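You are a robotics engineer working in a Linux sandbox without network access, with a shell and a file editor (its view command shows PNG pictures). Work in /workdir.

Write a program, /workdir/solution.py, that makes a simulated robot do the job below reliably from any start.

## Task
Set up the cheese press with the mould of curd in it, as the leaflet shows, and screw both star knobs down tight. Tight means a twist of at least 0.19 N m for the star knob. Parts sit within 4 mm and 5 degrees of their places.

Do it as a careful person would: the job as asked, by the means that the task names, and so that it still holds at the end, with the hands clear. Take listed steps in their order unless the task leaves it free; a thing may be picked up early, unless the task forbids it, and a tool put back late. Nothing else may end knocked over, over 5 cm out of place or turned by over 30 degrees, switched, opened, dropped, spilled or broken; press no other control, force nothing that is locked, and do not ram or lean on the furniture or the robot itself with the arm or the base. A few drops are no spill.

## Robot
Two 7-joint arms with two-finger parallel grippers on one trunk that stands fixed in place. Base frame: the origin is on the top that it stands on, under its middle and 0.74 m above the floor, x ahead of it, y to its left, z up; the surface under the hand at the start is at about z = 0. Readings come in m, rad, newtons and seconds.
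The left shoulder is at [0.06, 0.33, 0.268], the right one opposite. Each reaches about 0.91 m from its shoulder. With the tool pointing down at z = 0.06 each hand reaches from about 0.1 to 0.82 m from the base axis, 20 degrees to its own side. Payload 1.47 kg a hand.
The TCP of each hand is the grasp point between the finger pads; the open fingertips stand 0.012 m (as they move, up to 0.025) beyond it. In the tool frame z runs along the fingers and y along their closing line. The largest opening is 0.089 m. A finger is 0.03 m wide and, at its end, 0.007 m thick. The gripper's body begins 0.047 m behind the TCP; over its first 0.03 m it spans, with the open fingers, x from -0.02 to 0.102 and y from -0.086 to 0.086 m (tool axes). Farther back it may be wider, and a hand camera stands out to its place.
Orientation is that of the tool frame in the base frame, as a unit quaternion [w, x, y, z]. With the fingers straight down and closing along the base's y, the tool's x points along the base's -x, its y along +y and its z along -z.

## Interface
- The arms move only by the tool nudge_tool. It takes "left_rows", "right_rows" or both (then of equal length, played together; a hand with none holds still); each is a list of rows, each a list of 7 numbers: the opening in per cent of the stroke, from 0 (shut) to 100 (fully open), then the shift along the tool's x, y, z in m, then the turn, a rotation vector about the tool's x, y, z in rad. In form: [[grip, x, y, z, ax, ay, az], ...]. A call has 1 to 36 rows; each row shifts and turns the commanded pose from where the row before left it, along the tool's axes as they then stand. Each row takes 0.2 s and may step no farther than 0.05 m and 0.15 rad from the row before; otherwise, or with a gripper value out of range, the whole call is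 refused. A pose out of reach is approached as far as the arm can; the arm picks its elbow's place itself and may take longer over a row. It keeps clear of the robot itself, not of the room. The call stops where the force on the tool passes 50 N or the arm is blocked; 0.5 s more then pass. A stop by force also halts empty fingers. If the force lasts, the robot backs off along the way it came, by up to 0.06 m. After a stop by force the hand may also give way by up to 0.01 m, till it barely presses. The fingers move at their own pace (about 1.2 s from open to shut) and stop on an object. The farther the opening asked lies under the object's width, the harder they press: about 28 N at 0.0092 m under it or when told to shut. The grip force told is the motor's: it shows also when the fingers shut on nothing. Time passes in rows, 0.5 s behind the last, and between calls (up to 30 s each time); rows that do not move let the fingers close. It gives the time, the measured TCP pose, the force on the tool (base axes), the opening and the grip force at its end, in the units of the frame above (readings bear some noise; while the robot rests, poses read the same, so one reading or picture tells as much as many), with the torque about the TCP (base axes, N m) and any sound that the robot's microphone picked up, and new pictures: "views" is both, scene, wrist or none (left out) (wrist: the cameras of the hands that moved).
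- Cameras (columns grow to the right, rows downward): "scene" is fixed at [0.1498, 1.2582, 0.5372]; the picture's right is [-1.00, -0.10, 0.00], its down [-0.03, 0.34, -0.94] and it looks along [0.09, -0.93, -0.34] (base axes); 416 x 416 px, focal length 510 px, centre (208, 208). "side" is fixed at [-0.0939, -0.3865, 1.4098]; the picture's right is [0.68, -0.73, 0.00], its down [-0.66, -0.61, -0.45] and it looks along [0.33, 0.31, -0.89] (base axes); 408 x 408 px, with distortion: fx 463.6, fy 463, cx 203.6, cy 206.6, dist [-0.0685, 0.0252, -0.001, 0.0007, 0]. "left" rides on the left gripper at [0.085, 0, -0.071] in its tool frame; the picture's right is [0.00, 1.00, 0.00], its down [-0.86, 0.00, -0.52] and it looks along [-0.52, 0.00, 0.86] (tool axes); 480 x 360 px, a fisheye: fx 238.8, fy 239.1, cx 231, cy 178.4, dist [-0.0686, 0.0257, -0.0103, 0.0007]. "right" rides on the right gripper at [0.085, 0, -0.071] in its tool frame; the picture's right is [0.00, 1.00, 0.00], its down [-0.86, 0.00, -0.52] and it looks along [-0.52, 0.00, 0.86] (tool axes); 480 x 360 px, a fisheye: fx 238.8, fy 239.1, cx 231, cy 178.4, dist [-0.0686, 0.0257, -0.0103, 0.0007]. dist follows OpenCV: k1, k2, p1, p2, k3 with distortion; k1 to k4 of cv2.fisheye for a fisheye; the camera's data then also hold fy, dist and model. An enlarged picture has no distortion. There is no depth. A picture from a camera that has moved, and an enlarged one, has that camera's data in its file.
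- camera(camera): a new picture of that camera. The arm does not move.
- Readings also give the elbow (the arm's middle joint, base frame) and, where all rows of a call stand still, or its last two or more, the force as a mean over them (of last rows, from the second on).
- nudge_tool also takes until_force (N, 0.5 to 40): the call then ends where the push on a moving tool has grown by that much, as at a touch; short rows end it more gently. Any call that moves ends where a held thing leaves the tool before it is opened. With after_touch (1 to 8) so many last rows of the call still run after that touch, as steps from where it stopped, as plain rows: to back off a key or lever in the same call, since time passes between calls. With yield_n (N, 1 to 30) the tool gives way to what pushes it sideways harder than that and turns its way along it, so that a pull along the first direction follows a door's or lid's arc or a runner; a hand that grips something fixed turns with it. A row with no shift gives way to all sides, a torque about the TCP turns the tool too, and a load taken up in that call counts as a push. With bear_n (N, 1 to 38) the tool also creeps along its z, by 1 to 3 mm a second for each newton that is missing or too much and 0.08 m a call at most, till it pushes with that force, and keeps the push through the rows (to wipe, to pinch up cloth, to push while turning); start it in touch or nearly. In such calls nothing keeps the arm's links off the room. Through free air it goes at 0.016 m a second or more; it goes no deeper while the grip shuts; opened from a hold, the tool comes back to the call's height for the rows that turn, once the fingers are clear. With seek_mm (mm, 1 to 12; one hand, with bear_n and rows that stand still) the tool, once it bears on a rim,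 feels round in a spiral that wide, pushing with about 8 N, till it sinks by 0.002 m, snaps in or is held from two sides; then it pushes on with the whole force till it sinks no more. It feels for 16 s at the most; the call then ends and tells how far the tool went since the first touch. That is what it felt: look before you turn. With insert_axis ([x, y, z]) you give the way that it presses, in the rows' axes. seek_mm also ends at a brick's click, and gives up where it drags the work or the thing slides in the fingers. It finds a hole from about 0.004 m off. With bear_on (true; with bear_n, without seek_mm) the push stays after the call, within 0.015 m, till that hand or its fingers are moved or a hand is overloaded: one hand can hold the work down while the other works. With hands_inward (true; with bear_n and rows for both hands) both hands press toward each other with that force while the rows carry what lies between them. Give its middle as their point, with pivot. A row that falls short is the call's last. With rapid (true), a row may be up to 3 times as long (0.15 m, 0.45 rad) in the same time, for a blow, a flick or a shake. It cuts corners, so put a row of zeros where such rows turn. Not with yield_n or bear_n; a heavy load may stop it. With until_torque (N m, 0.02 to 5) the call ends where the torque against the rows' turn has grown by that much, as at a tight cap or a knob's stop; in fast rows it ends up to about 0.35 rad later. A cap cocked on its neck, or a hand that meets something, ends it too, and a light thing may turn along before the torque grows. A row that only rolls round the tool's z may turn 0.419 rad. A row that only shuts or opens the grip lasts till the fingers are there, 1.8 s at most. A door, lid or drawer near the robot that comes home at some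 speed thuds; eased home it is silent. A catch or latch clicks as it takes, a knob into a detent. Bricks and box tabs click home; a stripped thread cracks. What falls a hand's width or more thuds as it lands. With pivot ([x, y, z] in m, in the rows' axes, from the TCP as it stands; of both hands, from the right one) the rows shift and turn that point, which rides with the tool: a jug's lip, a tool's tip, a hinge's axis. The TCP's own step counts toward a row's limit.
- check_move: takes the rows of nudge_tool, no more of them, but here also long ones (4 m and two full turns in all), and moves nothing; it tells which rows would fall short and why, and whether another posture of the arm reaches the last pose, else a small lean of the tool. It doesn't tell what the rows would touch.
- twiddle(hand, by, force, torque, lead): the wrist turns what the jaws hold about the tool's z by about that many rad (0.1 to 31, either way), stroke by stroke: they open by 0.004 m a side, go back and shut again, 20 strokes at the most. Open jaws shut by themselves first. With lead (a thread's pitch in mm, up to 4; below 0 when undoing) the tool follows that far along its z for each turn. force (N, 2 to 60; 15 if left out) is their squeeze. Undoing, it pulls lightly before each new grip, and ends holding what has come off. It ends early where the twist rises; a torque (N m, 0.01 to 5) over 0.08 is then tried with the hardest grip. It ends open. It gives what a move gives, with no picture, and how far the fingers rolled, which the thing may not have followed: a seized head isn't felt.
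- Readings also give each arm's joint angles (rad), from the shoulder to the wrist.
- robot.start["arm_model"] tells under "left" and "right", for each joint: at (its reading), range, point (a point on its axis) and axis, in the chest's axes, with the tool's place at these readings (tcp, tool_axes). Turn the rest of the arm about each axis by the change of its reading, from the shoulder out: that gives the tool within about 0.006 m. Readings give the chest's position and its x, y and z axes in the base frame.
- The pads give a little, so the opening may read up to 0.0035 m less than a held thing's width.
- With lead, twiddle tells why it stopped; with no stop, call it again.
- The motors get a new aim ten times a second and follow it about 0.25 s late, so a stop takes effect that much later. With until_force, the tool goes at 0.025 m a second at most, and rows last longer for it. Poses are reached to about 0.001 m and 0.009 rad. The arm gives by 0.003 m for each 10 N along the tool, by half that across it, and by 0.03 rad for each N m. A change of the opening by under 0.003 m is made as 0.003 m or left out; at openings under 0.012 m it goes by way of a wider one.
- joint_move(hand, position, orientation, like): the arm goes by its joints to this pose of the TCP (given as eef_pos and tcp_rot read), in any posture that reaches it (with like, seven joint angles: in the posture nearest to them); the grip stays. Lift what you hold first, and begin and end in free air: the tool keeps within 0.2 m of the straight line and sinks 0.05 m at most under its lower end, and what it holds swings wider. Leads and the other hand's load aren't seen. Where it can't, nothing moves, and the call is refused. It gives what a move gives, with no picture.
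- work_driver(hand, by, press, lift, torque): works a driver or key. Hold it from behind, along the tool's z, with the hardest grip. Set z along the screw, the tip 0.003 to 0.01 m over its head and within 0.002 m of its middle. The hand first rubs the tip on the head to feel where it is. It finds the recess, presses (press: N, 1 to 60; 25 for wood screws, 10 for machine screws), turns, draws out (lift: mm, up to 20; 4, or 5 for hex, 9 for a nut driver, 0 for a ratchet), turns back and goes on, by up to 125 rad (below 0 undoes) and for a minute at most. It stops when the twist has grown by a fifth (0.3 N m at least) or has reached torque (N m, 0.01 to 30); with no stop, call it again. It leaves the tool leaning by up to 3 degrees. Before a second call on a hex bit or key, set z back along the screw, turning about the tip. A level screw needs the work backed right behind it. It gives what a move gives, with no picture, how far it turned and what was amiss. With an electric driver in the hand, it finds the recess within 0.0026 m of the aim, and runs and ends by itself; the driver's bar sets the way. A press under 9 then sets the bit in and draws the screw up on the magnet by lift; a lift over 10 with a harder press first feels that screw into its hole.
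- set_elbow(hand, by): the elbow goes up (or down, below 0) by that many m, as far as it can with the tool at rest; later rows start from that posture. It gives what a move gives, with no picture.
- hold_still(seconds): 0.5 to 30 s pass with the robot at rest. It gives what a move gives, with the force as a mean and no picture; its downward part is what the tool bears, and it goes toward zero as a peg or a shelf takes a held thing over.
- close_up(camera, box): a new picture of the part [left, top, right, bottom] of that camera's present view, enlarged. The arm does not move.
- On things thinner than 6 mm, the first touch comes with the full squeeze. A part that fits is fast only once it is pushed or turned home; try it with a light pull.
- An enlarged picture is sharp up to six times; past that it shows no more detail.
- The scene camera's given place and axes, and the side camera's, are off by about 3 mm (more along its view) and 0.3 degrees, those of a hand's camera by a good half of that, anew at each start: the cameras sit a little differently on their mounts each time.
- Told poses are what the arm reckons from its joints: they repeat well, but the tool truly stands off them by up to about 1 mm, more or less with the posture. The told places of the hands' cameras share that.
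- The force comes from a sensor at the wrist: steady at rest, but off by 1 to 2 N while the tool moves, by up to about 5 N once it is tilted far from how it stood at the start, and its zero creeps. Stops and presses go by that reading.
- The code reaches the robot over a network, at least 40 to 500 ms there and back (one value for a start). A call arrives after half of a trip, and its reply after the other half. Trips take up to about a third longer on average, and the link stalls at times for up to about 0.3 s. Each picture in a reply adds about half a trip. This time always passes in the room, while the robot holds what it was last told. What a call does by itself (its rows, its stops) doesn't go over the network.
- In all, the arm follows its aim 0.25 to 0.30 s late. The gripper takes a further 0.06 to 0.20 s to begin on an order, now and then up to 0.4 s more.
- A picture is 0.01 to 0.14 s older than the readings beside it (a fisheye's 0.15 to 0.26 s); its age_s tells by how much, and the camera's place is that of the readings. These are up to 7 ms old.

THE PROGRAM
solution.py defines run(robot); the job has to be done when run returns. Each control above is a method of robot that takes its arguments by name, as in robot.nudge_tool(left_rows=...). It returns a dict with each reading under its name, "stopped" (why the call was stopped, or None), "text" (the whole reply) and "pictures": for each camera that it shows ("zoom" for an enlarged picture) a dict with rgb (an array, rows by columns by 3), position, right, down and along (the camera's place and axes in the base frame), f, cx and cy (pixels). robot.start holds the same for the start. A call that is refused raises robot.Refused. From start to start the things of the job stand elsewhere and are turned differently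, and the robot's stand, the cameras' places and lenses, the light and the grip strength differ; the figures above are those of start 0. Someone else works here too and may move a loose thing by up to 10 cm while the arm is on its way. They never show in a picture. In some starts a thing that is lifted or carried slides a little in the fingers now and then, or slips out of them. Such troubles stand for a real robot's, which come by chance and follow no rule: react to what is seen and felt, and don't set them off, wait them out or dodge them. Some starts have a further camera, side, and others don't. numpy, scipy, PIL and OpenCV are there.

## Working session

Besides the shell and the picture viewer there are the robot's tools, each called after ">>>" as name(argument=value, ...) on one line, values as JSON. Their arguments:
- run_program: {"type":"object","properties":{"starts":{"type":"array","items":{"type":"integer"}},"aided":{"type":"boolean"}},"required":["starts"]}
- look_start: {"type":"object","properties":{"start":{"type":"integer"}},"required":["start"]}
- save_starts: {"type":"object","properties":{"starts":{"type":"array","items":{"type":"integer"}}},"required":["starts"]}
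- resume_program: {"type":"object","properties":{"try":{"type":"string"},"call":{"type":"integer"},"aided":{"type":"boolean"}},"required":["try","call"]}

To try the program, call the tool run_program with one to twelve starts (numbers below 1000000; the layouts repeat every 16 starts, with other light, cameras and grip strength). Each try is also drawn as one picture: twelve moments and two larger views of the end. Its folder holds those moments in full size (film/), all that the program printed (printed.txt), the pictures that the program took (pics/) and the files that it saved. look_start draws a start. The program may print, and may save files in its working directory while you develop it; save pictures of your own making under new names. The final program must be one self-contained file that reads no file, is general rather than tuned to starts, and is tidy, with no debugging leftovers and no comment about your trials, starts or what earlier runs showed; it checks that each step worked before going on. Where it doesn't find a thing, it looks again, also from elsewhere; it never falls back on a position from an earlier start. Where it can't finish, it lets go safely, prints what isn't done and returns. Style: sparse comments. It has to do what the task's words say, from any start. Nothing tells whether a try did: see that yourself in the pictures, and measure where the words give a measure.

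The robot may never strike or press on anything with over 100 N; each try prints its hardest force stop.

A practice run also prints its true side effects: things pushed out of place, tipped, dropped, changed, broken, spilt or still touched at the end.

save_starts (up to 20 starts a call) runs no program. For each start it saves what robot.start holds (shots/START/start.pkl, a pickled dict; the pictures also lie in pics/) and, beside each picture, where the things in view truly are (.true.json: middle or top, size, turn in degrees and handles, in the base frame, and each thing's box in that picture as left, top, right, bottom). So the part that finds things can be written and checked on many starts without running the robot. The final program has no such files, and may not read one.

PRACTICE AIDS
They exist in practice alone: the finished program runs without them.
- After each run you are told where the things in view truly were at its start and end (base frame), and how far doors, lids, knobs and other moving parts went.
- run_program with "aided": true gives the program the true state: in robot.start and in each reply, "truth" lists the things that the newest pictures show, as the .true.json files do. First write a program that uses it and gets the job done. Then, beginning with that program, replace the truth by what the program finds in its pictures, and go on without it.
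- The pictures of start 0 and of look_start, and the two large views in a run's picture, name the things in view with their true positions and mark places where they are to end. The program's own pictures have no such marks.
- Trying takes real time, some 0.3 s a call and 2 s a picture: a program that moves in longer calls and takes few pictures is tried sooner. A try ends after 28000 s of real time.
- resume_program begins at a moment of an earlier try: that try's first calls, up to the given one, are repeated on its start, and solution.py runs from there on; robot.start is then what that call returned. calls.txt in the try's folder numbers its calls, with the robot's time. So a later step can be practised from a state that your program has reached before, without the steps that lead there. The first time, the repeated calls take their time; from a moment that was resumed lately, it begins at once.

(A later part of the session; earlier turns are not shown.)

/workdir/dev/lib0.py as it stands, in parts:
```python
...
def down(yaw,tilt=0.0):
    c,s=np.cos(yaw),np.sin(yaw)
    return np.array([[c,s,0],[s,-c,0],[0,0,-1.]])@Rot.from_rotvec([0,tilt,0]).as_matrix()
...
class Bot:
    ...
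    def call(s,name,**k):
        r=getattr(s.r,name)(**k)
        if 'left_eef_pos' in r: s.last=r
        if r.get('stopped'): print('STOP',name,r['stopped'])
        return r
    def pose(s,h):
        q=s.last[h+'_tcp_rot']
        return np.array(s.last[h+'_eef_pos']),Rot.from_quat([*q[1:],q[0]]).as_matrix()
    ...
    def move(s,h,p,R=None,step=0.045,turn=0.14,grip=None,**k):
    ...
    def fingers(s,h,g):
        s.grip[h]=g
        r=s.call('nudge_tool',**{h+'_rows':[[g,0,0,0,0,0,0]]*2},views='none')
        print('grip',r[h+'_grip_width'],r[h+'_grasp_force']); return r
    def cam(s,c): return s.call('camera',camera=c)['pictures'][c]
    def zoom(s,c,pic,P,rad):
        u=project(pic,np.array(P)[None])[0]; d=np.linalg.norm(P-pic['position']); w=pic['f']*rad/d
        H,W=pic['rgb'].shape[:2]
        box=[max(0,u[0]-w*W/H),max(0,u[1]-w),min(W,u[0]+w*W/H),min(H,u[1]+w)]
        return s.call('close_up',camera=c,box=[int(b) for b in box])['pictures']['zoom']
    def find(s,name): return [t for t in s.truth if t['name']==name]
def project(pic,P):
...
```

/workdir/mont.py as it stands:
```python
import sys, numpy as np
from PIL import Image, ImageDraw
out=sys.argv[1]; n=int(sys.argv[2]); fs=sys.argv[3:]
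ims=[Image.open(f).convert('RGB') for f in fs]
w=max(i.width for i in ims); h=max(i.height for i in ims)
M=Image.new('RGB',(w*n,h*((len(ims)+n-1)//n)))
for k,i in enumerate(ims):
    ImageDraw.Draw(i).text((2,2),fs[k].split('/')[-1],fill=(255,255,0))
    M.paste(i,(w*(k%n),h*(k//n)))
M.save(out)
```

```bash
cd /workdir; head -c 5000 runs/004_start0/printed.txt; python3 mont.py m.png 4 runs/004_start0/pics/*zoom.png; python3 mont.py m2.png 4 $(ls runs/004_start0/pics/*{right,left}.png | grep -v 000_)
```

```text
{'stopped': None, 'text': 'every row is in reach', 'every row is in reach': '', 'truth': [{'name': 'press base', 'centre': [0.381, 0.02, 0.111], 'size': [0.24, 0.164, 0.222], 'yaw': -93.0, 'tilt': 0, 'foot_top_z': [0.0, 0.222]}, {'name': 'whey dish', 'centre': [0.41, 0.295, 0.012], 'size': [0.124, 0.124, 0.024], 'yaw': 30.0, 'tilt': 0, 'foot_top_z': [0.0, 0.024]}, {'name': 'curd mould', 'centre': [0.452, -0.183, 0.037], 'size': [0.1, 0.1, 0.074], 'yaw': -92.0, 'tilt': 0, 'foot_top_z': [0.0, 0.074]}, {'name': 'follower disc', 'centre': [0.223, 0.22, 0.019], 'size': [0.092, 0.092, 0.038], 'yaw': -11.0, 'tilt': 0, 'foot_top_z': [0.0, 0.038]}, {'name': 'pusher block', 'centre': [0.556, -0.249, 0.032], 'size': [0.05, 0.05, 0.063], 'yaw': 94.0, 'tilt': 0, 'foot_top_z': [0.0, 0.063]}, {'name': 'press bar', 'centre': [0.117, 0.038, 0.009], 'size': [0.224, 0.036, 0.018], 'yaw': -98.0, 'tilt': 0, 'foot_top_z': [0.0, 0.018]}, {'name': 'press spring', 'centre': [0.186, 0.38, 0.018], 'size': [0.022, 0.022, 0.036], 'yaw': 56.0, 'tilt': 0, 'foot_top_z': [0.0, 0.036]}, {'name': 'thrust washer', 'centre': [0.224, -0.162, 0.005], 'size': [0.03, 0.029, 0.009], 'yaw': -85.0, 'tilt': 0, 'foot_top_z': [0.0, 0.009]}, {'name': 'press spring', 'centre': [0.219, 0.318, 0.018], 'size': [0.022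, 0.022, 0.036], 'yaw': -154.0, 'tilt': 0, 'foot_top_z': [0.0, 0.036]}, {'name': 'thrust washer', 'centre': [0.413, -0.415, 0.005], 'size': [0.03, 0.029, 0.009], 'yaw': -168.0, 'tilt': 0, 'foot_top_z': [0.0, 0.009]}, {'name': 'star knob', 'centre': [0.311, -0.338, 0.014], 'size': [0.043, 0.037, 0.028], 'yaw': 67.0, 'tilt': 0, 'foot_top_z': [0.0, 0.028]}, {'name': 'star knob', 'centre': [0.567, -0.003, 0.014], 'size': [0.043, 0.037, 0.028], 'yaw': -82.0, 'tilt': 0, 'foot_top_z': [0.0, 0.028]}, {'name': 'leaflet', 'centre': [0.655, 0.265, 0.133], 'size': [0.42, 0.193, 0.265], 'yaw': -85.0, 'tilt': 0, 'foot_top_z': [0.0, 0.265]}], 'pictures': {}}
move left [0.3  0.42 0.36] err [0.2 0.  0.4] [-0.004  0.     0.002] q [-1.016 -0.831  0.379  2.269  0.279  1.665  2.416] F [-0.3, -0.1, 0.0] t 10.6
move right [ 0.35 -0.2   0.36] err [-0.5 -0.6  0.4] [0. 0. 0.] q [ 0.607 -0.543 -0.133  2.157 -0.068  1.524 -2.646] F [0.0, -0.2, 0.1] t 12.3
move right [ 0.3495 -0.2006  0.34  ] err [ 0.4  0.7 -0.5] [-0.     0.002 -0.002] q [ 0.607 -0.55  -0.136  2.22  -0.072  1.47  -2.644] F [-0.3, 0.1, -0.1] t 13.2
move right [ 0.452 -0.212  0.34 ] err [-0.0231  0.0623  0.9   ] [-0.0032  0.001   0.0036] q [-0.154 -0.283  0.3    2.007  0.257  1.389  1.656] F [-0.1, -0.6, 0.4] t 21.0
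move right [ 0.452  -0.212   0.1983] err [0.6769 0.1623 0.3549] [-0.0004 -0.0018  0.0033] q [-0.134 -0.202  0.333  2.346  0.286  0.97   1.6  ] F [0.0, -0.6, 0.4] t 22.5
move right [ 0.4527 -0.2118  0.34  ] err [-1.  -0.6 -0.2] [-0.0014 -0.0014 -0.0001] q [-0.145 -0.286  0.291  2.016  0.257  1.379  1.658] F [0.0, -0.6, -0.1] t 24.6
move right [ 0.556 -0.253  0.34 ] err [0.0968 0.3623 0.6   ] [ 0.0068 -0.0023 -0.0067] q [-0.182  0.063  0.262  1.662  0.168  1.403  1.63 ] F [-0.2, -0.5, 0.0] t 26.8
move right [ 0.556 -0.253  0.15 ] err [-0.2032 -1.5377 -0.6438] [ 0.001   0.0032 -0.0048] q [-0.154  0.192  0.251  2.058  0.162  0.89   1.564] F [0.0, -0.5, 0.3] t 29.3
move right [ 0.5558 -0.2545  0.34  ] err [-0.4  0.8 -0.3] [-0.0028  0.0028  0.0003] q [-0.15   0.066  0.232  1.655  0.159  1.414  1.63 ] F [0.1, -0.6, -0.2] t 31.7
move right [ 0.311 -0.342  0.34 ] err [ 0.3968 -0.4377 -0.8   ] [-0.0004 -0.0046  0.0031] q [-0.305 -0.761  0.056  2.356  0.208  1.59   1.299] F [0.3, -0.7, 0.4] t 33.6
move right [ 0.311 -0.342  0.132] err [-0.4032 -0.5377  0.9562] [-0.0018  0.0024  0.0037] q [-0.283 -0.648  0.108  2.887  0.29   0.955  1.194] F [-0.3, -0.5, 0.2] t 35.5
move right [ 0.3106 -0.3425  0.34  ] err [ 0.7 -0.1 -0.5] [-0.0014 -0.0042 -0.0004] q [-0.314 -0.761  0.063  2.353  0.209  1.593  1.295] F [0.1, -0.7, 0.0] t 37.9
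move right [ 0.413 -0.419  0.34 ] err [-0.0032  0.3623 -0.9   ] [-0.0004  0.0018 -0.0049] q [-0.349 -0.342 -0.002  2.063  0.162  1.485  1.203] F [-0.2, -0.5, 0.1] t 40.0
move right [ 0.413 -0.419  0.123] err [-1.0032 -0.3377  0.0562] [0.0053 0.001  0.0036] q [-0.332 -0.148  0.     2.524  0.227  0.84   1.077] F [-0.1, -0.6, 0.4] t 42.5
move right [ 0.412  -0.4193  0.34  ] err [-0.2  1.7 -0.3] [-0.0028 -0.      0.    ] q [-0.34  -0.346 -0.01   2.065  0.164  1.487  1.197] F [-0.2, -0.5, -0.2] t 44.9
move right [0.381  0.0632 0.34  ] err [ 0.9344  0.2052 -0.2   ] [-0.0038  0.003   0.0002] q [ 0.353  0.503  0.932  1.206 -0.515  1.911  2.749] F [-0.4, 0.8, -0.1] t 48.0
move right [0.381  0.0632 0.3859] err [ 0.0344 -0.9948  0.4656] [ 0.0018  0.0026 -0.0026] q [ 0.464  0.538  0.892  0.986 -0.548  2.066  2.716] F [-0.2, 0.5, 0.1] t 49.2
move right [0.381  0.0622 0.34  ] err [-0.5 -0.3  0.5] [ 0.     -0.0051  0.0037] q [ 0.34   0.489  0.937  1.225 -0.506  1.899  2.751] F [0.0, 0.6, 0.3] t 51.2
move right [ 0.376  -0.0842  0.34  ] err [ 0.4887  0.3354 -0.4   ] [ 0.0064 -0.0016  0.0004] q [-0.176 -0.
```

View /workdir/m.png

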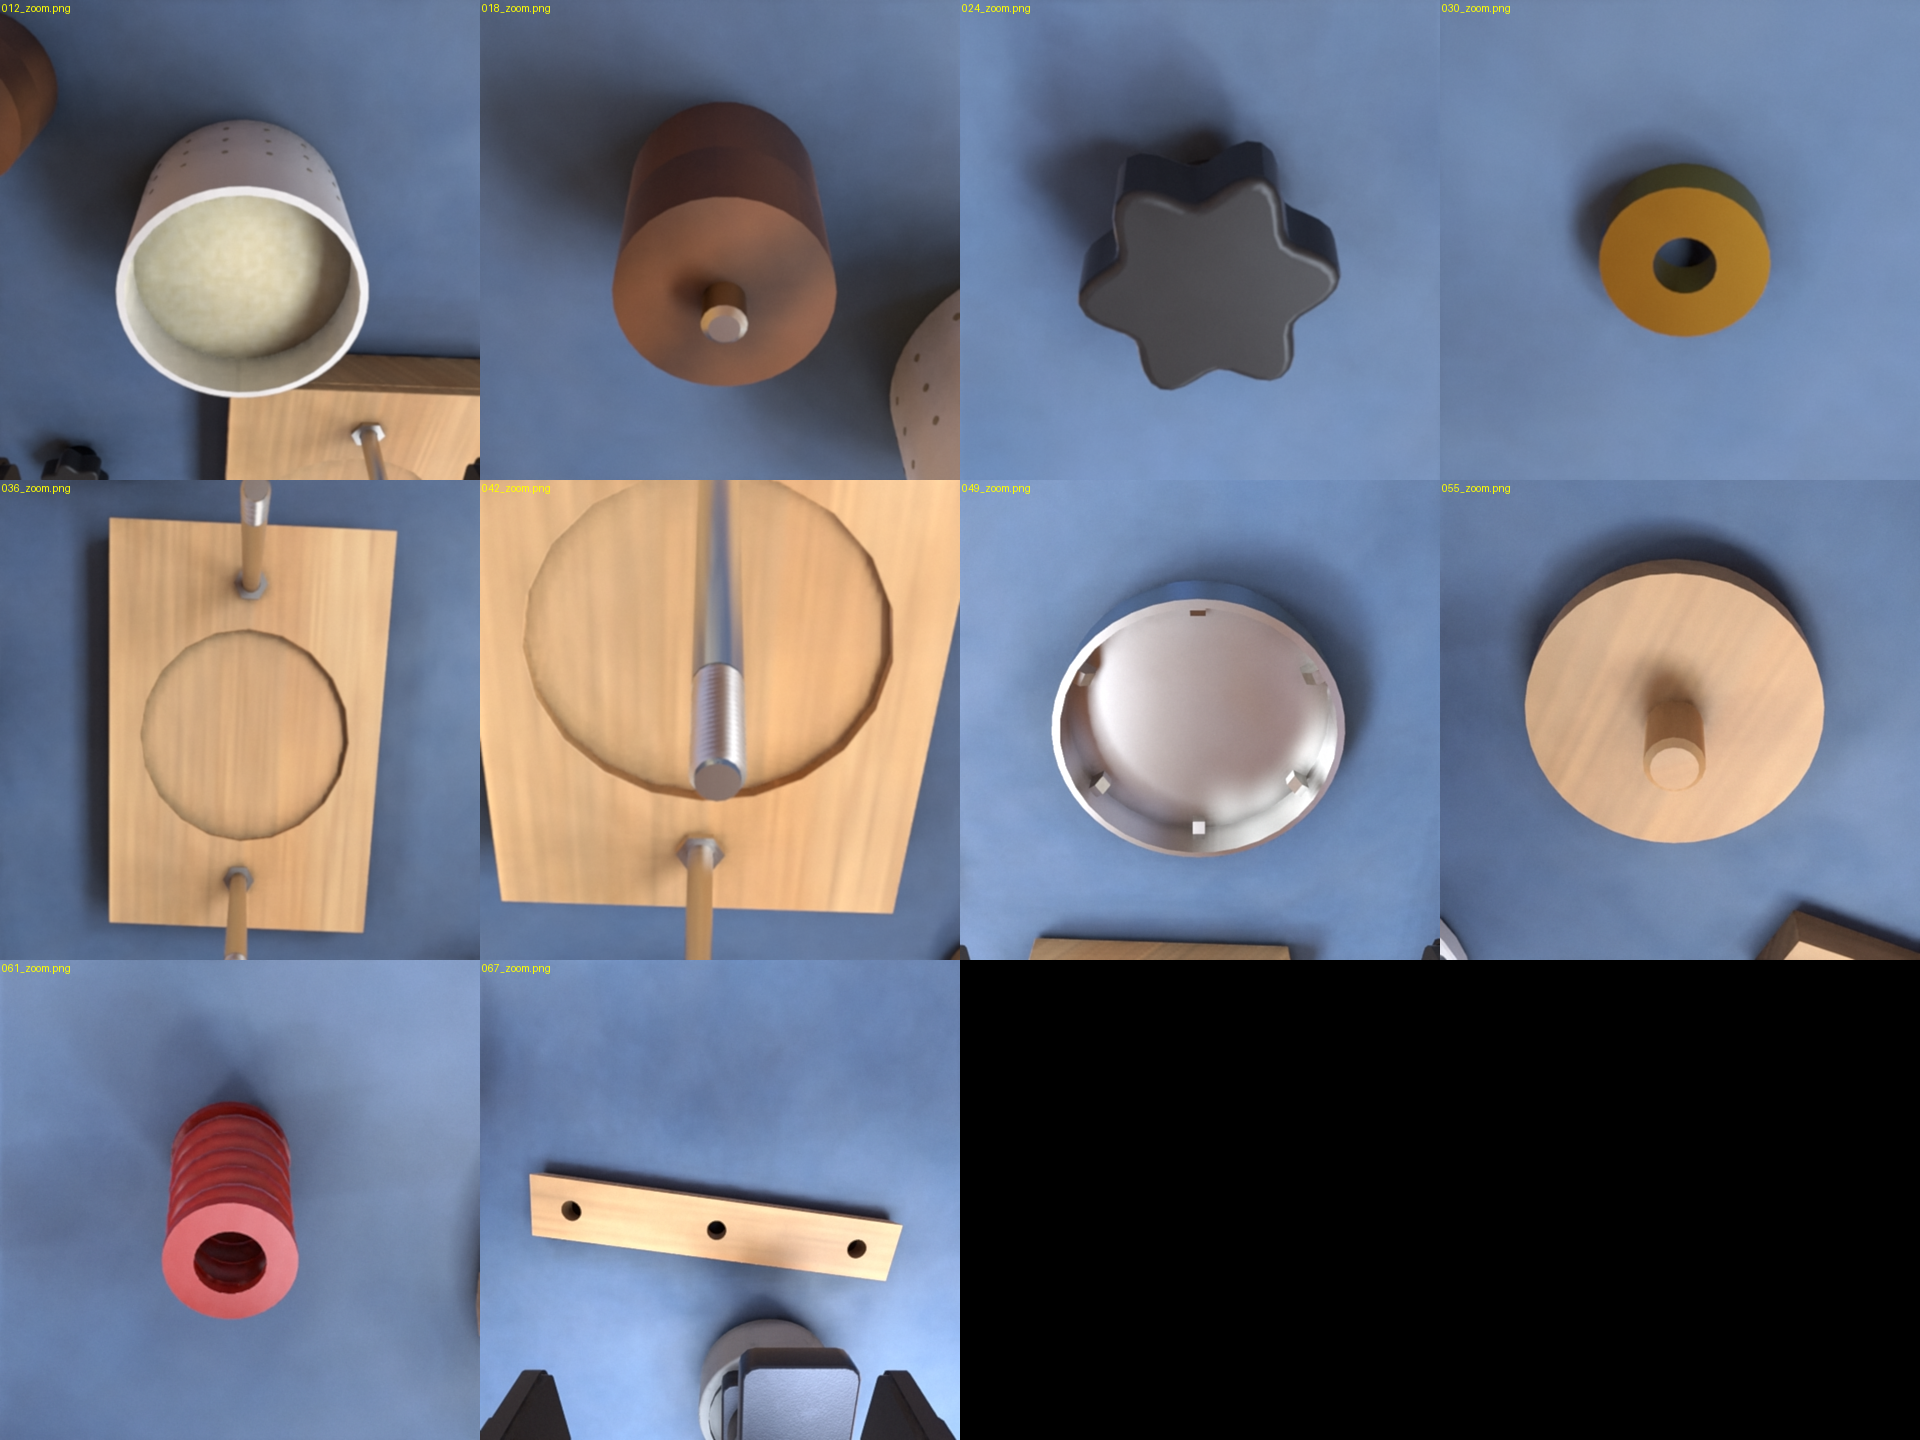

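View /workdir/m2.png

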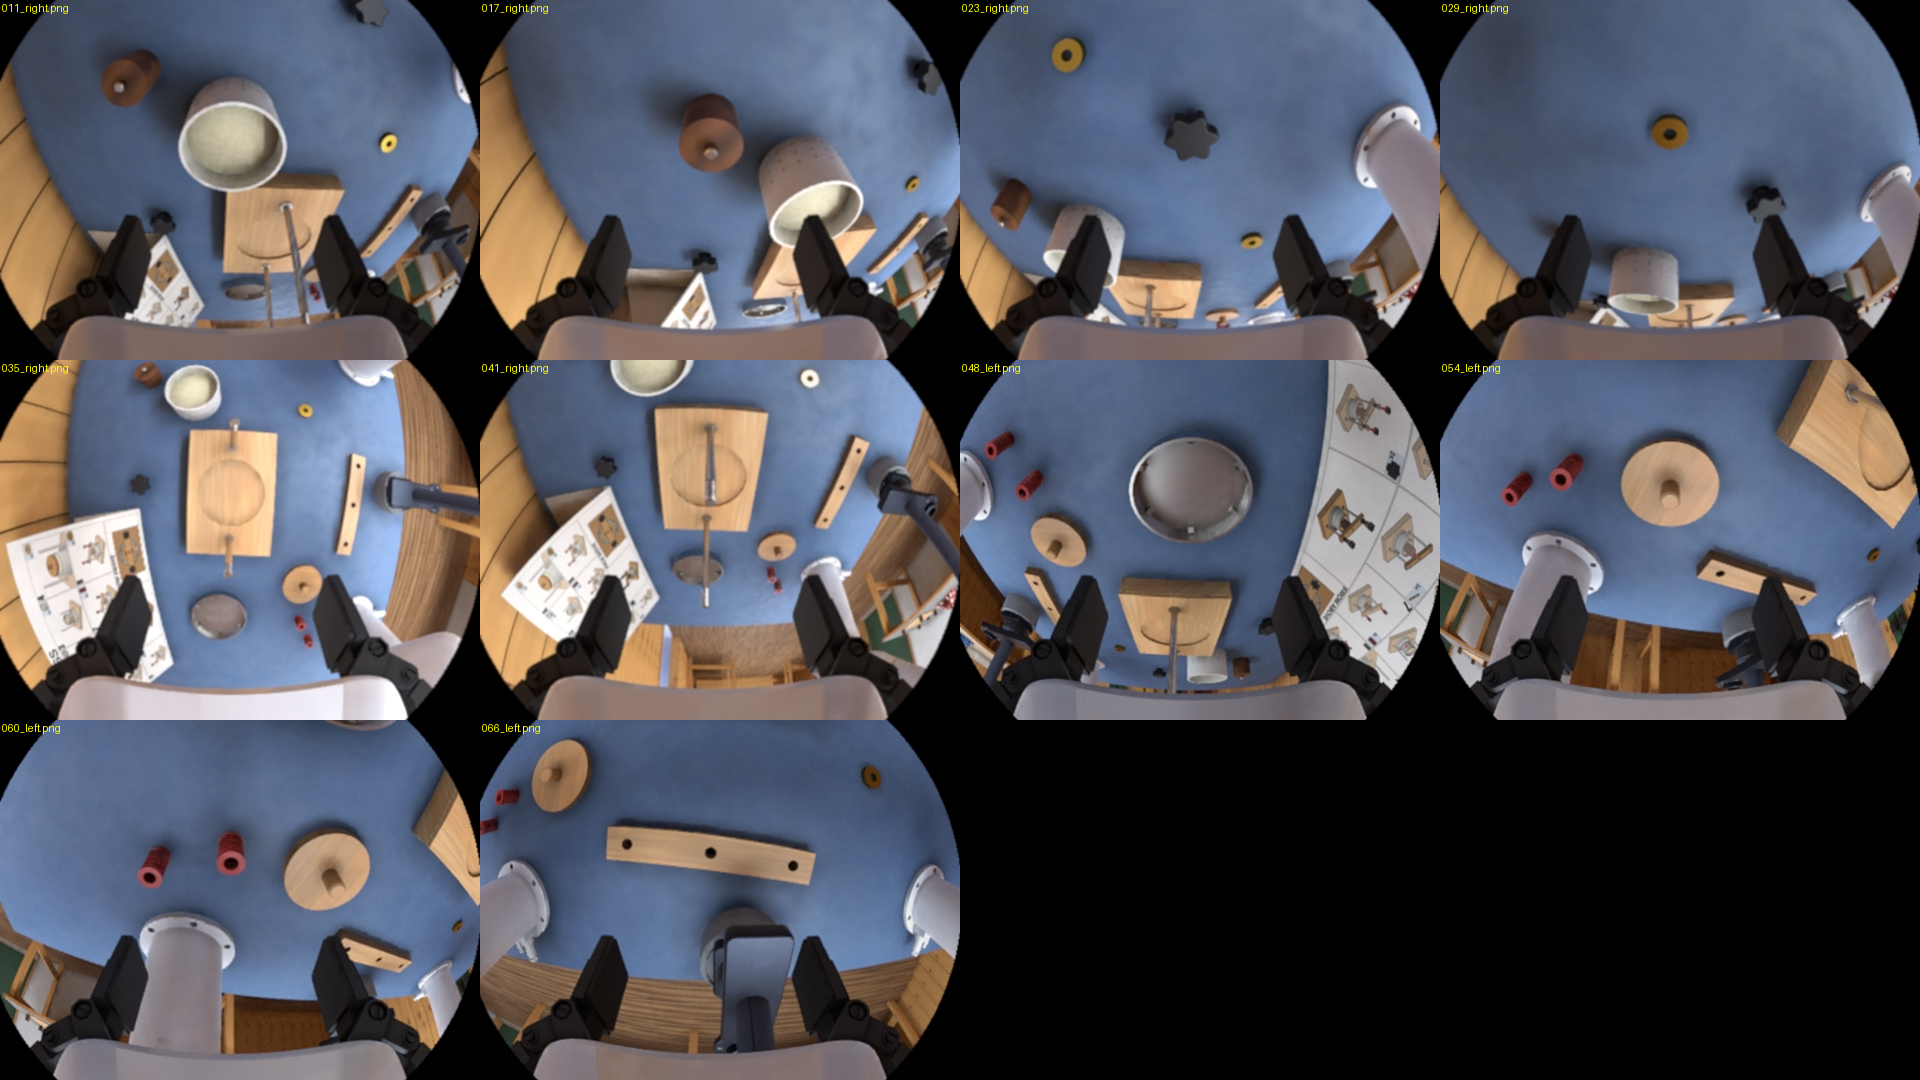

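```bash
cd /workdir; cat > dev/u.py <<'E'
import json, numpy as np, cv2, sys
from PIL import Image, ImageDraw
exec(open('/workdir/dev/lib0.py').read())
def load(f):
    d=json.load(open(f[:-4]+'.json')); d={k:(np.array(v) if isinstance(v,list) else v) for k,v in d.items()}
    d['rgb']=np.array(Image.open(f).convert('RGB')); return d
def ray(pic,u):
    u=np.array(u,float); x=(u[...,0]-pic['cx'])/pic['f']; y=(u[...,1]-pic['cy'])/pic.get('fy',pic['f'])
    return x[...,None]*pic['right']+y[...,None]*pic['down']+pic['along']
def onz(pic,u,z):
    d=ray(pic,u); return pic['position']+d*((z-pic['position'][2])/d[...,2])[...,None]
def sample(pic,P):
    u=project(pic,P).astype(np.float32)
    return cv2.remap(pic['rgb'].astype(np.float32),u[...,0],u[...,1],cv2.INTER_LINEAR)
def circ(pic,c,z,r,w=0.003,arc=(0,360)):
    c=np.array(c,float)
    for it in range(4):
        a=np.radians(np.linspace(*arc,72,endpoint=False)); n=np.stack([np.cos(a),np.sin(a)],1); s=np.linspace(-w,w,41)
        P=c+n[:,None]*(r+s)[None,:,None]; P=np.concatenate([P,np.full((*P.shape[:2],1),z)],2)
        g=np.linalg.norm(np.gradient(cv2.GaussianBlur(sample(pic,P),(5,1),1),axis=1),axis=2)
        d=s[g.argmax(1)]; A=np.c_[n,np.ones(len(n))]; W=np.ones(len(n))
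        for k in range(10):
            x=np.linalg.lstsq(A*W[:,None],d*W,rcond=None)[0]; e=d-A@x; W=1/(1+(e/0.0003)**2)
        c=c+x[:2]; r+=x[2]; w=max(w*0.6,0.0008)
    return c,r,np.median(abs(e))
E
cat > dev/m1.py <<'E'
exec(open('/workdir/dev/u.py').read())
L=lambda n:load(f'/workdir/runs/004_start0/pics/{n:03d}_zoom.png')
def M(name,n,u,z,r,w=0.002,**k):
    p=L(n); c=onz(p,u,z)[:2]; c,r,e=circ(p,c,z,r,w,**k); print(name,c,'z',z,'r %.4f'%r,'e %.5f'%e); return c
def H(n,u,c):
    p=L(n); d=ray(p,u); t=(np.array(c)-p['position'][:2])@d[:2]/(d[:2]@d[:2]); return p['position']+t*d
c=M('mould out',12,[242,288],0.074,0.05); M('mould in',12,[242,288],0.074,0.047,0.001)
for z in (0.045,0.05,0.055,0.06): M('curd',12,[242,258],z,0.047,0.004,arc=(20,160))
for z in (0.05,0.053): c=M('pusher',18,[244,288],z,0.025)
M('pin',18,[244,326],0.063,0.0035,0.0007);M('pin',18,[244,324],0.062,0.005,0.0007)
M('washer',30,[245,261],0.009,0.015);M('washer hole',30,[245,264],0.009,0.0055,0.001)
for z in (0.012,0.014,0.016): M('follower',55,[235,224],z,0.046)
M('peg',55,[234,287],0.038,0.007,0.001);M('peg',55,[234,284],0.036,0.009,0.001,arc=(110,290))
M('spring',61,[230,299],0.036,0.011,0.001);M('spring hole',61,[230,302],0.036,0.006,0.001)
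M('dish',49,[238,242],0.024,0.062,0.001);M('dish in',49,[238,242],0.024,0.059,0.001)
for z in (0.028,0.03,0.032): M('recess',36,[244,252],z,0.064,0.002);M('recess',42,[228,140],z,0.064,0.004)
M('post',42,[238,299],0.222,0.004,0.0007)
print('corners',[onz(L(36),u,0.03) for u in ([110,38],[397,51],[364,453],[109,442])])
print('corners2',[onz(L(42),u,0.03) for u in ([21,421],[413,433])])
print('nuts',[onz(L(36),u,0.035) for u in ([251,104],[238,398])])
print('bar',[onz(L(67),u,0.018) for u in ([50,214],[422,266],[406,320],[52,275])])
for u in ([91,250],[236,270],[376,288]): M('hole',67,u,0.018,0.006,0.002)
k=onz(L(24),[[120,298],[168,192],[302,179],[378,272],[327,374],[203,389],[161,251],[238,210],[322,234],[333,320],[260,368],[180,342]],0.027); print(np.linalg.norm(k-k.mean(0),axis=1),k.mean(0))
print('lugs',onz(L(49),[[238,348],[143,305],[335,303],[238,133]],0.018))
print('thread',H(42,[238,200],[0.3768,-0.0695]))
E
python3 dev/m1.py
```

```text
mould out [ 0.4516 -0.1929] z 0.074 r 0.0505 e 0.00046
mould in [ 0.4518 -0.193 ] z 0.074 r 0.0465 e 0.00035
curd [ 0.4519 -0.1892] z 0.045 r 0.0511 e 0.00029
curd [ 0.4523 -0.1917] z 0.05 r 0.0498 e 0.00051
curd [ 0.4523 -0.1944] z 0.055 r 0.0492 e 0.00048
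curd [ 0.4514 -0.198 ] z 0.06 r 0.0485 e 0.00052
pusher [ 0.5555 -0.248 ] z 0.05 r 0.0250 e 0.00004
pusher [ 0.5555 -0.25  ] z 0.053 r 0.0245 e 0.00004
pin [ 0.5556 -0.2494] z 0.063 r 0.0034 e 0.00005
pin [ 0.5556 -0.2499] z 0.062 r 0.0049 e 0.00005
washer [ 0.4127 -0.4149] z 0.009 r 0.0148 e 0.00004
washer hole [ 0.4128 -0.4148] z 0.009 r 0.0055 e 0.00003
follower [0.2298 0.2236] z 0.012 r 0.0466 e 0.00042
follower [0.2303 0.224 ] z 0.014 r 0.0460 e 0.00046
follower [0.2318 0.2242] z 0.016 r 0.0464 e 0.00040
peg [0.2229 0.222 ] z 0.038 r 0.0070 e 0.00004
peg [0.2239 0.2223] z 0.036 r 0.0092 e 0.00019
spring [0.2191 0.3203] z 0.036 r 0.0111 e 0.00003
spring hole [0.219  0.3203] z 0.036 r 0.0059 e 0.00002
dish [0.4089 0.3108] z 0.024 r 0.0620 e 0.00037
dish in [0.4088 0.3116] z 0.024 r 0.0586 e 0.00040
recess [0.3804 0.0208] z 0.028 r 0.0635 e 0.00014
recess [0.3801 0.0191] z 0.028 r 0.0627 e 0.00034
recess [0.3807 0.0193] z 0.03 r 0.0640 e 0.00028
recess [0.3803 0.0164] z 0.03 r 0.0631 e 0.00027
recess [0.3799 0.019 ] z 0.032 r 0.0642 e 0.00036
recess [0.3804 0.0164] z 0.032 r 0.0637 e 0.00029
post [ 0.3766 -0.0691] z 0.222 r 0.0043 e 0.00014
corners [array([ 0.4571, -0.1032,  0.03  ]), array([ 0.2922, -0.0963,  0.03  ]), array([0.3021, 0.1456, 0.03  ]), array([0.468, 0.138, 0.03 ])]
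corners2 [array([0.4688, 0.1414, 0.03  ]), array([0.3024, 0.1484, 0.03  ])]
nuts [array([ 0.3762, -0.0669,  0.035 ]), array([0.3841, 0.1076, 0.035 ])]
bar [array([0.1498, 0.1481, 0.018 ]), array([ 0.1191, -0.074 ,  0.018 ]), array([ 0.0845, -0.0697,  0.018 ]), array([0.1142, 0.1533, 0.018 ])]
hole [0.1289 0.1273] z 0.018 r 0.0058 e 0.00008
hole [0.117  0.0398] z 0.018 r 0.0058 e 0.00009
hole [ 0.1051 -0.0479] z 0.018 r 0.0058 e 0.00008
[0.0217 0.0218 0.0214 0.0214 0.0222 0.0223 0.0161 0.0146 0.0155 0.0155 0.0162 0.016 ] [ 0.31   -0.3386  0.027 ]
lugs [[0.4091 0.2492 0.018 ]
 [0.3648 0.2749 0.018 ]
 [0.4541 0.2764 0.018 ]
 [0.4089 0.3526 0.018 ]]
thread [ 0.3766 -0.0695  0.1922]
```

```bash
cd /workdir; cat > dev/e2.py <<'E'
def run(robot):
    b=Bot(robot)
    T=lambda n,i=0:np.array(b.find(n)[i]['centre'])
    b.move('left',[0.35,0.25,0.2],down(np.pi))
    sc=b.cam('scene'); b.zoom('scene',sc,np.array([0.33,0.25,0.33]),0.18)
    b.move('left',[0.35,0.25,0.2],down(np.pi/2),grip=45)
    b.zoom('scene',sc,np.array([0.33,0.25,0.33]),0.18)
    b.move('left',[0.3,0.42,0.36],down(0.5))
    h='right'
    W=T('thrust washer',1)
    b.move(h,[W[0],W[1],0.33],down(0))
    for yaw,z in ((0,0.2),(1.5,0.2),(2.6,0.2),(-1.5,0.2),(-2.8,0.2),(-2.8,0.06),(-1.5,0.06),(0,0.06),(1.5,0.06),(2.6,0.06),(0,0.33)):
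        b.move(h,[W[0],W[1],z],down(yaw)); pic=b.cam(h); b.zoom(h,pic,W,0.03)
    print('converge')
    P=np.array([0.36,-0.46,0.1])
    for k in range(3):
        for i in range(5): b.move(h,P+[0.01*k,0,0],down(0.3*k))
    print('zero rows')
    for i in range(3):
        r=b.call('nudge_tool',right_rows=[[100,0,0,0,0,0,0]],views='none'); print(r['right_eef_pos'],r['right_tcp_rot'])
    print('small')
    for i in range(8):
        r=b.call('nudge_tool',right_rows=[[100,0.0003,0,0,0,0,0.003]],views='none'); print(r['right_eef_pos'],r['right_tcp_rot'])
    for g in (100,60,35,0):
        b.move(h,[0.3,-0.48,0.04],down(0),grip=g); b.fingers(h,g)
        r=b.move(h,[0.3,-0.48,0.0],down(0),step=0.004,until_force=3)
    print(r['text'])
    b.move(h,[0.3,-0.48,0.1],down(0))
    r=robot.check_move(right_rows=[[100,0.3,0,0,0,0,0],[100,0.5,0,0,0,0,0]]); print({k:v for k,v in r.items() if k!='truth'})
    r=robot.check_move(right_rows=[[100,0,0,0,0,0,2.0],[100,0,0,0,0,0,2.0]]); print({k:v for k,v in r.items() if k!='truth'})
    r=robot.check_move(right_rows=[[100,-0.2,-0.1,0,0,0,0]]); print({k:v for k,v in r.items() if k!='truth'})
    r=robot.check_move(right_rows=[[100,0,-0.48,-0.05,0,0,0],[100,-0.3,0,0,0,0,0]]); print({k:v for k,v in r.items() if k!='truth'})
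E
cat dev/lib0.py dev/e2.py > solution.py
```

```text
(no output)
```

>>> run_program(starts=[0], aided=true)

```text
start 0: the program ran to its end; ended at 106 s after 83 calls; force stops 0; side effects: none; picture: runs/005_start0/film.png
truly, at the start (base frame, m): press base middle [0.381, 0.02, 0.111], turned -93.0 degrees; whey dish middle [0.41, 0.295, 0.012], turned 30.0 degrees; curd mould middle [0.452, -0.183, 0.037], turned -92.0 degrees; follower disc middle [0.223, 0.22, 0.019], turned -11.0 degrees; pusher block middle [0.556, -0.249, 0.032], turned 94.0 degrees; press bar middle [0.117, 0.038, 0.009], turned -98.0 degrees; press spring middle [0.186, 0.38, 0.018], turned 56.0 degrees; thrust washer middle [0.224, -0.162, 0.005], turned -85.0 degrees; press spring middle [0.219, 0.318, 0.018], turned -154.0 degrees; thrust washer middle [0.413, -0.415, 0.005], turned -168.0 degrees; star knob middle [0.311, -0.338, 0.014], turned 67.0 degrees; star knob middle [0.567, -0.003, 0.014], turned -82.0 degrees; leaflet middle [0.655, 0.265, 0.133], turned -85.0 degrees
truly, at the end (base frame, m): press base middle [0.381, 0.02, 0.111], turned -93.0 degrees; whey dish middle [0.41, 0.295, 0.012], turned 30.0 degrees; curd mould middle [0.452, -0.183, 0.037], turned -92.0 degrees; follower disc middle [0.223, 0.22, 0.019], turned -11.0 degrees; pusher block middle [0.556, -0.249, 0.032], turned 94.0 degrees; press bar middle [0.117, 0.038, 0.009], turned -98.0 degrees; press spring middle [0.186, 0.38, 0.018], turned 56.0 degrees; thrust washer middle [0.224, -0.162, 0.005], turned -85.0 degrees; press spring middle [0.219, 0.318, 0.018], turned -154.0 degrees; thrust washer middle [0.413, -0.415, 0.005], turned -168.0 degrees; star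 knob middle [0.311, -0.338, 0.014], turned 67.0 degrees; star knob middle [0.567, -0.003, 0.014], turned -82.0 degrees
es on the row's line, as far along as the tool got
move right [ 0.3  -0.48  0.  ] err [ 0.3 -0.1 24.2] [0.    0.002 0.004] q [-0.829 -0.129  0.3    2.909  0.103  0.36  -0.632] F [-0.2, -0.2, 0.6] t 104.0
t: 104.0
left_eef_pos: [0.2991, 0.4198, 0.3604]
left_tcp_rot: [0.0, 0.969, 0.248, 0.003]
left_wrist_force: [-0.2, -0.2, 0.1]
left_torque: [0.02, -0.03, 0.0]
left_grip_width: 0.0396
left_grasp_force: 0.0
left_joint angles: [0.042, -0.784, -0.239, 2.285, -0.169, 1.621, 0.361]
left_elbow: [-0.11, 0.3491, 0.512]
right_eef_pos: [0.3003, -0.4801, 0.0242]
right_tcp_rot: [0.0, 1.0, 0.002, -0.001]
right_wrist_force: [-0.2, -0.2, 0.6]
right_torque: [0.01, -0.04, 0.0]
right_grip_width: 0.0
right_grasp_force: 22.9
right_joint angles: [-0.829, -0.129, 0.3, 2.909, 0.103, 0.36, -0.632]
right_elbow: [0.0799, -0.3279, 0.5651]
right joints allow a turn about the tool's z of: [4.014, -2.443]
chest position: [0.0002, -0.0001, 0.2681]
chest axes: [[1.0, 0.0, 0.0], [0.0, 1.0, 0.0], [0.0, 0.0, 1.0]]
stopped in row 6 (right hand): the force on the tool changed by as much as was asked; the commanded pose now lies on the row's line, as far along as the tool got
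move right [ 0.3  -0.48  0.1 ] err [0.3 0.1 0.2] [-0.006  0.     0.004] q [-0.777 -0.445  0.248  2.862  0.157  0.714 -0.675] F [0.2, -0.4, 0.8] t 105.1
{'stopped': None, 'text': 'right hand would fall short: row 2 (row 2: the arm is stretched; short by 0.336 m and 0.0 rad; no clear posture reaches the last pose from here)', 'right hand would fall short': 'row 2 (row 2: the arm is stretched; short by 0.336 m and 0.0 rad; no clear posture reaches the last pose from here)', 'pictures': {}}
{'stopped': None, 'text': 'every row is in reach', 'every row is in reach': '', 'pictures': {}}
{'stopped': None, 'text': 'right hand would fall short: row 1 (row 1: joint 2, 4 at its end (1 is at the shoulder); short by 0.079 m and 0.0 rad; no clear posture reaches the last pose from here)', 'right hand would fall short': 'row 1 (row 1: joint 2, 4 at its end (1 is at the shoulder); short by 0.079 m and 0.0 rad; no clear posture reaches the last pose from here)', 'pictures': {}}
{'stopped': None, 'text': "right hand would fall short: row 2 (row 2: the arm would meet the robot's body; short by 0.041 m and 0.0 rad; no clear posture reaches the last pose from here)", 'right hand would fall short': "row 2 (row 2: the arm would meet the robot's body; short by 0.041 m and 0.0 rad; no clear posture reaches the last pose from here)", 'pictures': {}}
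```

```bash
cd /workdir; grep -v '^left\|^right\|^chest' runs/005_start0/printed.txt | cut -c1-190 | sed -n 16,66p | sed 's/ q \[.*\] F/ F/'; python3 mont.py m.png 2 $(ls runs/005_start0/pics/*zoom.png | head -2)
cat > dev/m2.py <<'E'
exec(open('/workdir/dev/u.py').read())
import glob
from scipy.optimize import least_squares
obs=[]
for f in sorted(glob.glob('/workdir/runs/005_start0/pics/*zoom.png'))[2:]:
    p=load(f); c,r,e=circ(p,[0.413,-0.415],0.009,0.0148,0.002); c2,r2,e2=circ(p,c,0.009,0.0055,0.001)
    print(f[-12:],p['position'],p['f'],c*1000,r*1000,round(e*1000,3),c2*1000,r2*1000)
    obs.append((p,c,r))
def res(x):
    o=[]
    for p,c,r in obs:
        M=np.array([p['right'],p['down'],p['along']]).T
        d=np.array([*c,0.009])-p['position']; d=M@Rot.from_rotvec(x[3:6]).as_matrix()@M.T@d; pos=p['position']+M@x[:3]
        t=(x[8]-pos[2])/d[2]; o.append([*((pos+d*t)[:2]-x[6:8]),(r*t-x[9])*2])
    return np.array(o)*1000
s=least_squares(lambda x:np.r_[res(x).ravel(),(x[8]-0.009)*100],[0]*6+[0.413,-0.415,0.009,0.0148]); print(s.x*1000); print(res(s.x))
E
python3 dev/m2.py
```

```text
converge
move right [ 0.36 -0.46  0.1 ] err [-0.3 -0.4 -0.5] [0.002 0.004 0.008] F [0.1, -0.2, 0.3] t 59.9
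move right [ 0.36 -0.46  0.1 ] err [0.2 0.  0.2] [ 0.002  0.004 -0.002] F [0.0, -0.2, 0.1] t 60.9
move right [ 0.36 -0.46  0.1 ] err [-0.1  0.  -0.1] [ 0.004 -0.006 -0.002] F [-0.1, 0.0, 0.0] t 61.8
move right [ 0.36 -0.46  0.1 ] err [0.1 0.2 0.1] [-0.006  0.002 -0.002] F [-0.1, 0.0, 0.1] t 62.7
move right [ 0.36 -0.46  0.1 ] err [0.1 0.  0. ] [0.004 0.004 0.006] F [-0.1, 0.0, 0.1] t 63.7
move right [ 0.37 -0.46  0.1 ] err [0.1 0.4 0. ] [-0.0034 -0.0046 -0.0029] F [-0.2, -0.1, 0.1] t 65.0
move right [ 0.37 -0.46  0.1 ] err [ 0.  -0.8  0. ] [ 0.      0.     -0.0009] F [-0.1, -0.1, 0.2] t 66.3
move right [ 0.37 -0.46  0.1 ] err [-0.2  0.7  0.3] [ 0.      0.     -0.0009] F [-0.1, 0.0, 0.3] t 67.3
move right [ 0.37 -0.46  0.1 ] err [-0.2 -0.7  0.5] [ 0.      0.     -0.0009] F [-0.1, 0.0, 0.3] t 68.2
move right [ 0.37 -0.46  0.1 ] err [-0.5  0.6 -0.9] [ 0.      0.     -0.0009] F [-0.1, -0.1, 0.2] t 69.2
move right [ 0.38 -0.46  0.1 ] err [0.2 0.5 0.3] [0.     0.     0.0074] F [0.0, -0.3, 0.3] t 70.5
move right [ 0.38 -0.46  0.1 ] err [ 0.1 -0.7  0.1] [-0.0019 -0.0006 -0.0033] F [-0.1, -0.2, 0.1] t 71.4
move right [ 0.38 -0.46  0.1 ] err [0.1 0.4 0.2] [ 0.      0.     -0.0033] F [-0.2, -0.1, 0.2] t 72.3
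move right [ 0.38 -0.46  0.1 ] err [0.1 0.4 0.2] [-0.0019 -0.0006  0.0055] F [-0.2, -0.3, 0.1] t 73.3
move right [ 0.38 -0.46  0.1 ] err [ 0. -1. -1.] [ 0.0082  0.0005 -0.0033] F [0.0, -0.1, 0.1] t 74.2
zero rows
[0.38, -0.4609, 0.0991] [-0.004, 0.956, 0.294, 0.001]
[0.38, -0.4609, 0.0991] [-0.004, 0.956, 0.294, 0.001]
[0.38, -0.4609, 0.0991] [-0.004, 0.956, 0.294, 0.001]
small
[0.38, -0.4609, 0.0991] [-0.004, 0.956, 0.294, 0.001]
[0.38, -0.4609, 0.0991] [-0.004, 0.956, 0.294, 0.001]
[0.3811, -0.4598, 0.0991] [-0.004, 0.957, 0.29, 0.001]
[0.381, -0.4598, 0.0991] [-0.004, 0.957, 0.29, 0.001]
[0.381, -0.4598, 0.0991] [-0.004, 0.957, 0.29, 0.001]
[0.3817, -0.4594, 0.0994] [-0.004, 0.958, 0.286, 0.001]
[0.3816, -0.4594, 0.0994] [-0.004, 0.958, 0.286, 0.001]
[0.3816, -0.4594, 0.0994] [-0.004, 0.958, 0.286, 0.001]
move right [ 0.3  -0.48  0.04] err [-0.2  0.3  0.2] [ 0.     0.    -0.008] F [0.0, -0.3, 0.6] t 86.5
grip 0.0887 0.1
STOP nudge_tool stopped in row 10 (right hand): the force on the tool changed by as much as was asked; the commanded pose now lies on the row's line, as far along as the tool got
move right [ 0.3  -0.48  0.  ] err [ 0.2  0.1 12.2] [ 0.     0.002 -0.004] F [0.2, -0.1, 1.1] t 90.3
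move right [ 0.3  -0.48  0.04] err [ 0.2  0.4 -0.2] [-0.004  0.002  0.004] F [0.0, -0.1, 0.1] t 91.8
grip 0.0529 0.1
STOP nudge_tool stopped in row 6 (right hand): the force on the tool changed by as much as was asked; the commanded pose now lies on the row's line, as far along as the tool got
move right [ 0.3  -0.48  0.  ] err [-0.6  0.4 22.2] [-0.002  0.002  0.004] F [-0.3, -0.3, 1.5] t 94.8
move right [ 0.3  -0.48  0.04] err [0.6 0.5 0.5] [-0.002 -0.006 -0.006] F [0.1, -0.2, 0.0] t 96.3
grip 0.0308 0.1
STOP nudge_tool stopped in row 6 (right hand): the force on the tool changed by as much as was asked; the commanded pose now lies on the row's line, as far along as the tool got
move right [ 0.3  -0.48  0.  ] err [-0.2 -0.1 24.8] [ 0.    -0.004 -0.006] F [-0.5, 0.0, 0.8] t 99.3
move right [ 0.3  -0.48  0.04] err [-0.1 -0.2  0.2] [-0.002  0.002  0.004] F [-0.1, 0.0, 0.1] t 100.8
grip 0.0 22.1
STOP nudge_tool stopped in row 6 (right hand): the force on the tool changed by as much as was asked; the commanded pose now lies on the row's line, as far along as the tool got
move right [ 0.3  -0.48  0.  ] err [ 0.3 -0.1 24.2] [0.    0.002 0.004] F [-0.2, -0.2, 0.6] t 104.0
t: 104.0
stopped in row 6 (right hand): the force on the tool changed by as much as was asked; the commanded pose now lies on the row's line, as far along as the tool got
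move right [ 0.3  -0.48  0.1 ] err [0.3 0.1 0.2] [-0.006  0.     0.004] F [0.2, -0.4, 0.8] t 105.1
{'stopped': None, 'text': 'right hand would fall short: row 2 (row 2: the arm is stretched; short by 0.336 m and 0.0 rad; no clear posture reaches the last pose from here)', 'right hand woul
{'stopped': None, 'text': 'every row is in reach', 'every row is in reach': '', 'pictures': {}}
{'stopped': None, 'text': 'right hand would fall short: row 1 (row 1: joint 2, 4 at its end (1 is at the shoulder); short by 0.079 m and 0.0 rad; no clear posture reaches the last pose from 
012_zoom.png [ 0.4974 -0.4139  0.2699] 1565.1 [ 413.7914 -414.9788] 14.97479226239295 0.036 [ 413.7827 -414.9761] 5.517303117841889
016_zoom.png [ 0.4196 -0.3287  0.2683] 1571.0 [ 414.2945 -413.7684] 14.884562511738773 0.027 [ 414.2967 -413.8265] 5.554005996706892
019_zoom.png [ 0.3406 -0.3702  0.2693] 1571.0 [ 413.4451 -413.2102] 14.889627223978545 0.035 [ 413.4654 -413.2189] 5.540586732284515
023_zoom.png [ 0.4191 -0.4995  0.2691] 1565.1 [ 412.7534 -414.5558] 14.8970020383231 0.037 [ 412.7584 -414.4877] 5.535527986770347
026_zoom.png [ 0.3334 -0.4431  0.2696] 1571.0 [ 412.7217 -413.4323] 14.895660339209654 0.037 [ 412.7447 -413.4007] 5.543678789012706
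030_zoom.png [ 0.3324 -0.4422  0.1293] 859.3 [ 411.9495 -413.8634] 14.84887674786248 0.033 [ 411.9548 -413.8462] 5.488687699102989
033_zoom.png [ 0.4198 -0.4994  0.1289] 846.2 [ 412.7794 -415.2735] 14.7775025031836 0.034 [ 412.8076 -415.1719] 5.463336022674219
037_zoom.png [ 0.4984 -0.4148  0.1297] 853.1 [ 414.3125 -414.4965] 14.88437718122487 0.034 [ 414.3185 -414.487 ] 5.45061142462591
040_zoom.png [ 0.4199 -0.3296  0.1294] 853.1 [ 414.3265 -412.7875] 14.744089056854438 0.036 [ 414.3043 -412.851 ] 5.492428889476781
044_zoom.png [ 0.3397 -0.3709  0.1291] 852.3 [ 412.6993 -412.8599] 14.834406143677455 0.035 [ 412.7009 -412.8564] 5.491691611899465
048_zoom.png [ 0.4981 -0.4128  0.3993] 1790.6 [ 413.2604 -415.0522] 14.985266022466933 0.034 [ 413.2395 -415.0681] 5.524020544831331
[  -1.1185    1.3033   -1.0807    2.2882    2.6469   -6.7411  413.3803 -414.0426    9.0833   14.9863]
[[ 0.0178 -0.0934  0.1291]
 [ 0.1002 -0.0444 -0.0553]
 [-0.0453 -0.0598 -0.0402]
 [ 0.1497 -0.0876 -0.0275]
 [-0.0015 -0.0267 -0.0304]
 [-0.0723 -0.0354  0.0475]
 [-0.0597  0.019  -0.0936]
 [-0.2369  0.2269  0.1168]
 [ 0.1976  0.1159 -0.1616]
 [ 0.0006  0.0098  0.0188]
 [-0.0502 -0.0242  0.0965]]
```

View /workdir/m.png

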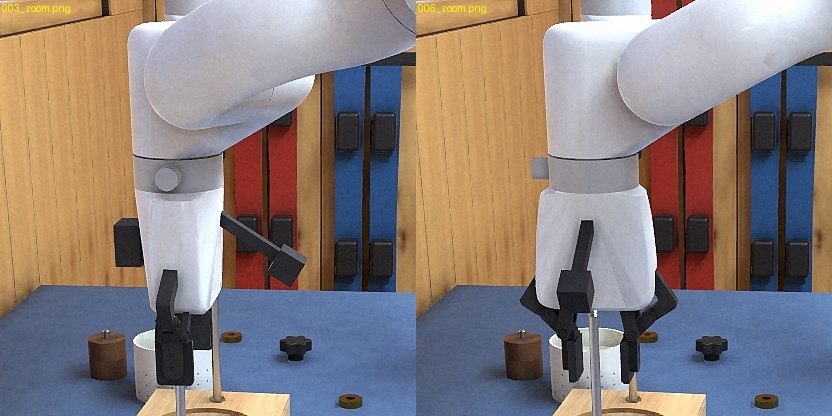

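```bash
cd /workdir; cat > dev/e3.py <<'E'
def run(robot):
    b=Bot(robot)
    h='right'
    b.move(h,[0.4,-0.3,0.25],down(0.5))
    p0,R0=b.pose(h)
    def go(tag,rows,**k):
        r=b.call('nudge_tool',right_rows=[[100]+list(x) for x in rows],views='none',**k); p,R=b.pose(h)
        print(tag,np.round(R0.T@(p-p0)*1000,1),np.round(Rot.from_matrix(R0.T@R).as_rotvec()*1000),r['t'])
    for i in range(6): go('vert',[[0,0,0.005*(-1)**i,0,0,0]]*2)
    for i in range(8): go('x+.2 wig',[[0.0002,0,-0.004,0,0,0],[0,0,0.004,0,0,0]])
    for i in range(6): go('rz+2 wig',[[0,0,-0.004,0,0,0.002],[0,0,0.004,0,0,0]])
    for i in range(6): go('rz+2 rwig',[[0,0,0,0,0,0.032],[0,0,0,0,0,-0.03]])
    for i in range(8): go('y+.3',[[0,0.0003,0,0,0,0]])
    for i in range(6): go('rx+3',[[0,0,0,0.003,0,0]])
    for i in range(4): go('far',[[0.04*(-1)**i,0.02*(-1)**i,0,0,0,0]]*3)
    for i in range(4): go('uf',[[0,0,0.003*(-1)**i,0,0,0]]*3,until_force=5)
E
cat dev/lib0.py dev/e3.py > solution.py
```

```text
(no output)
```

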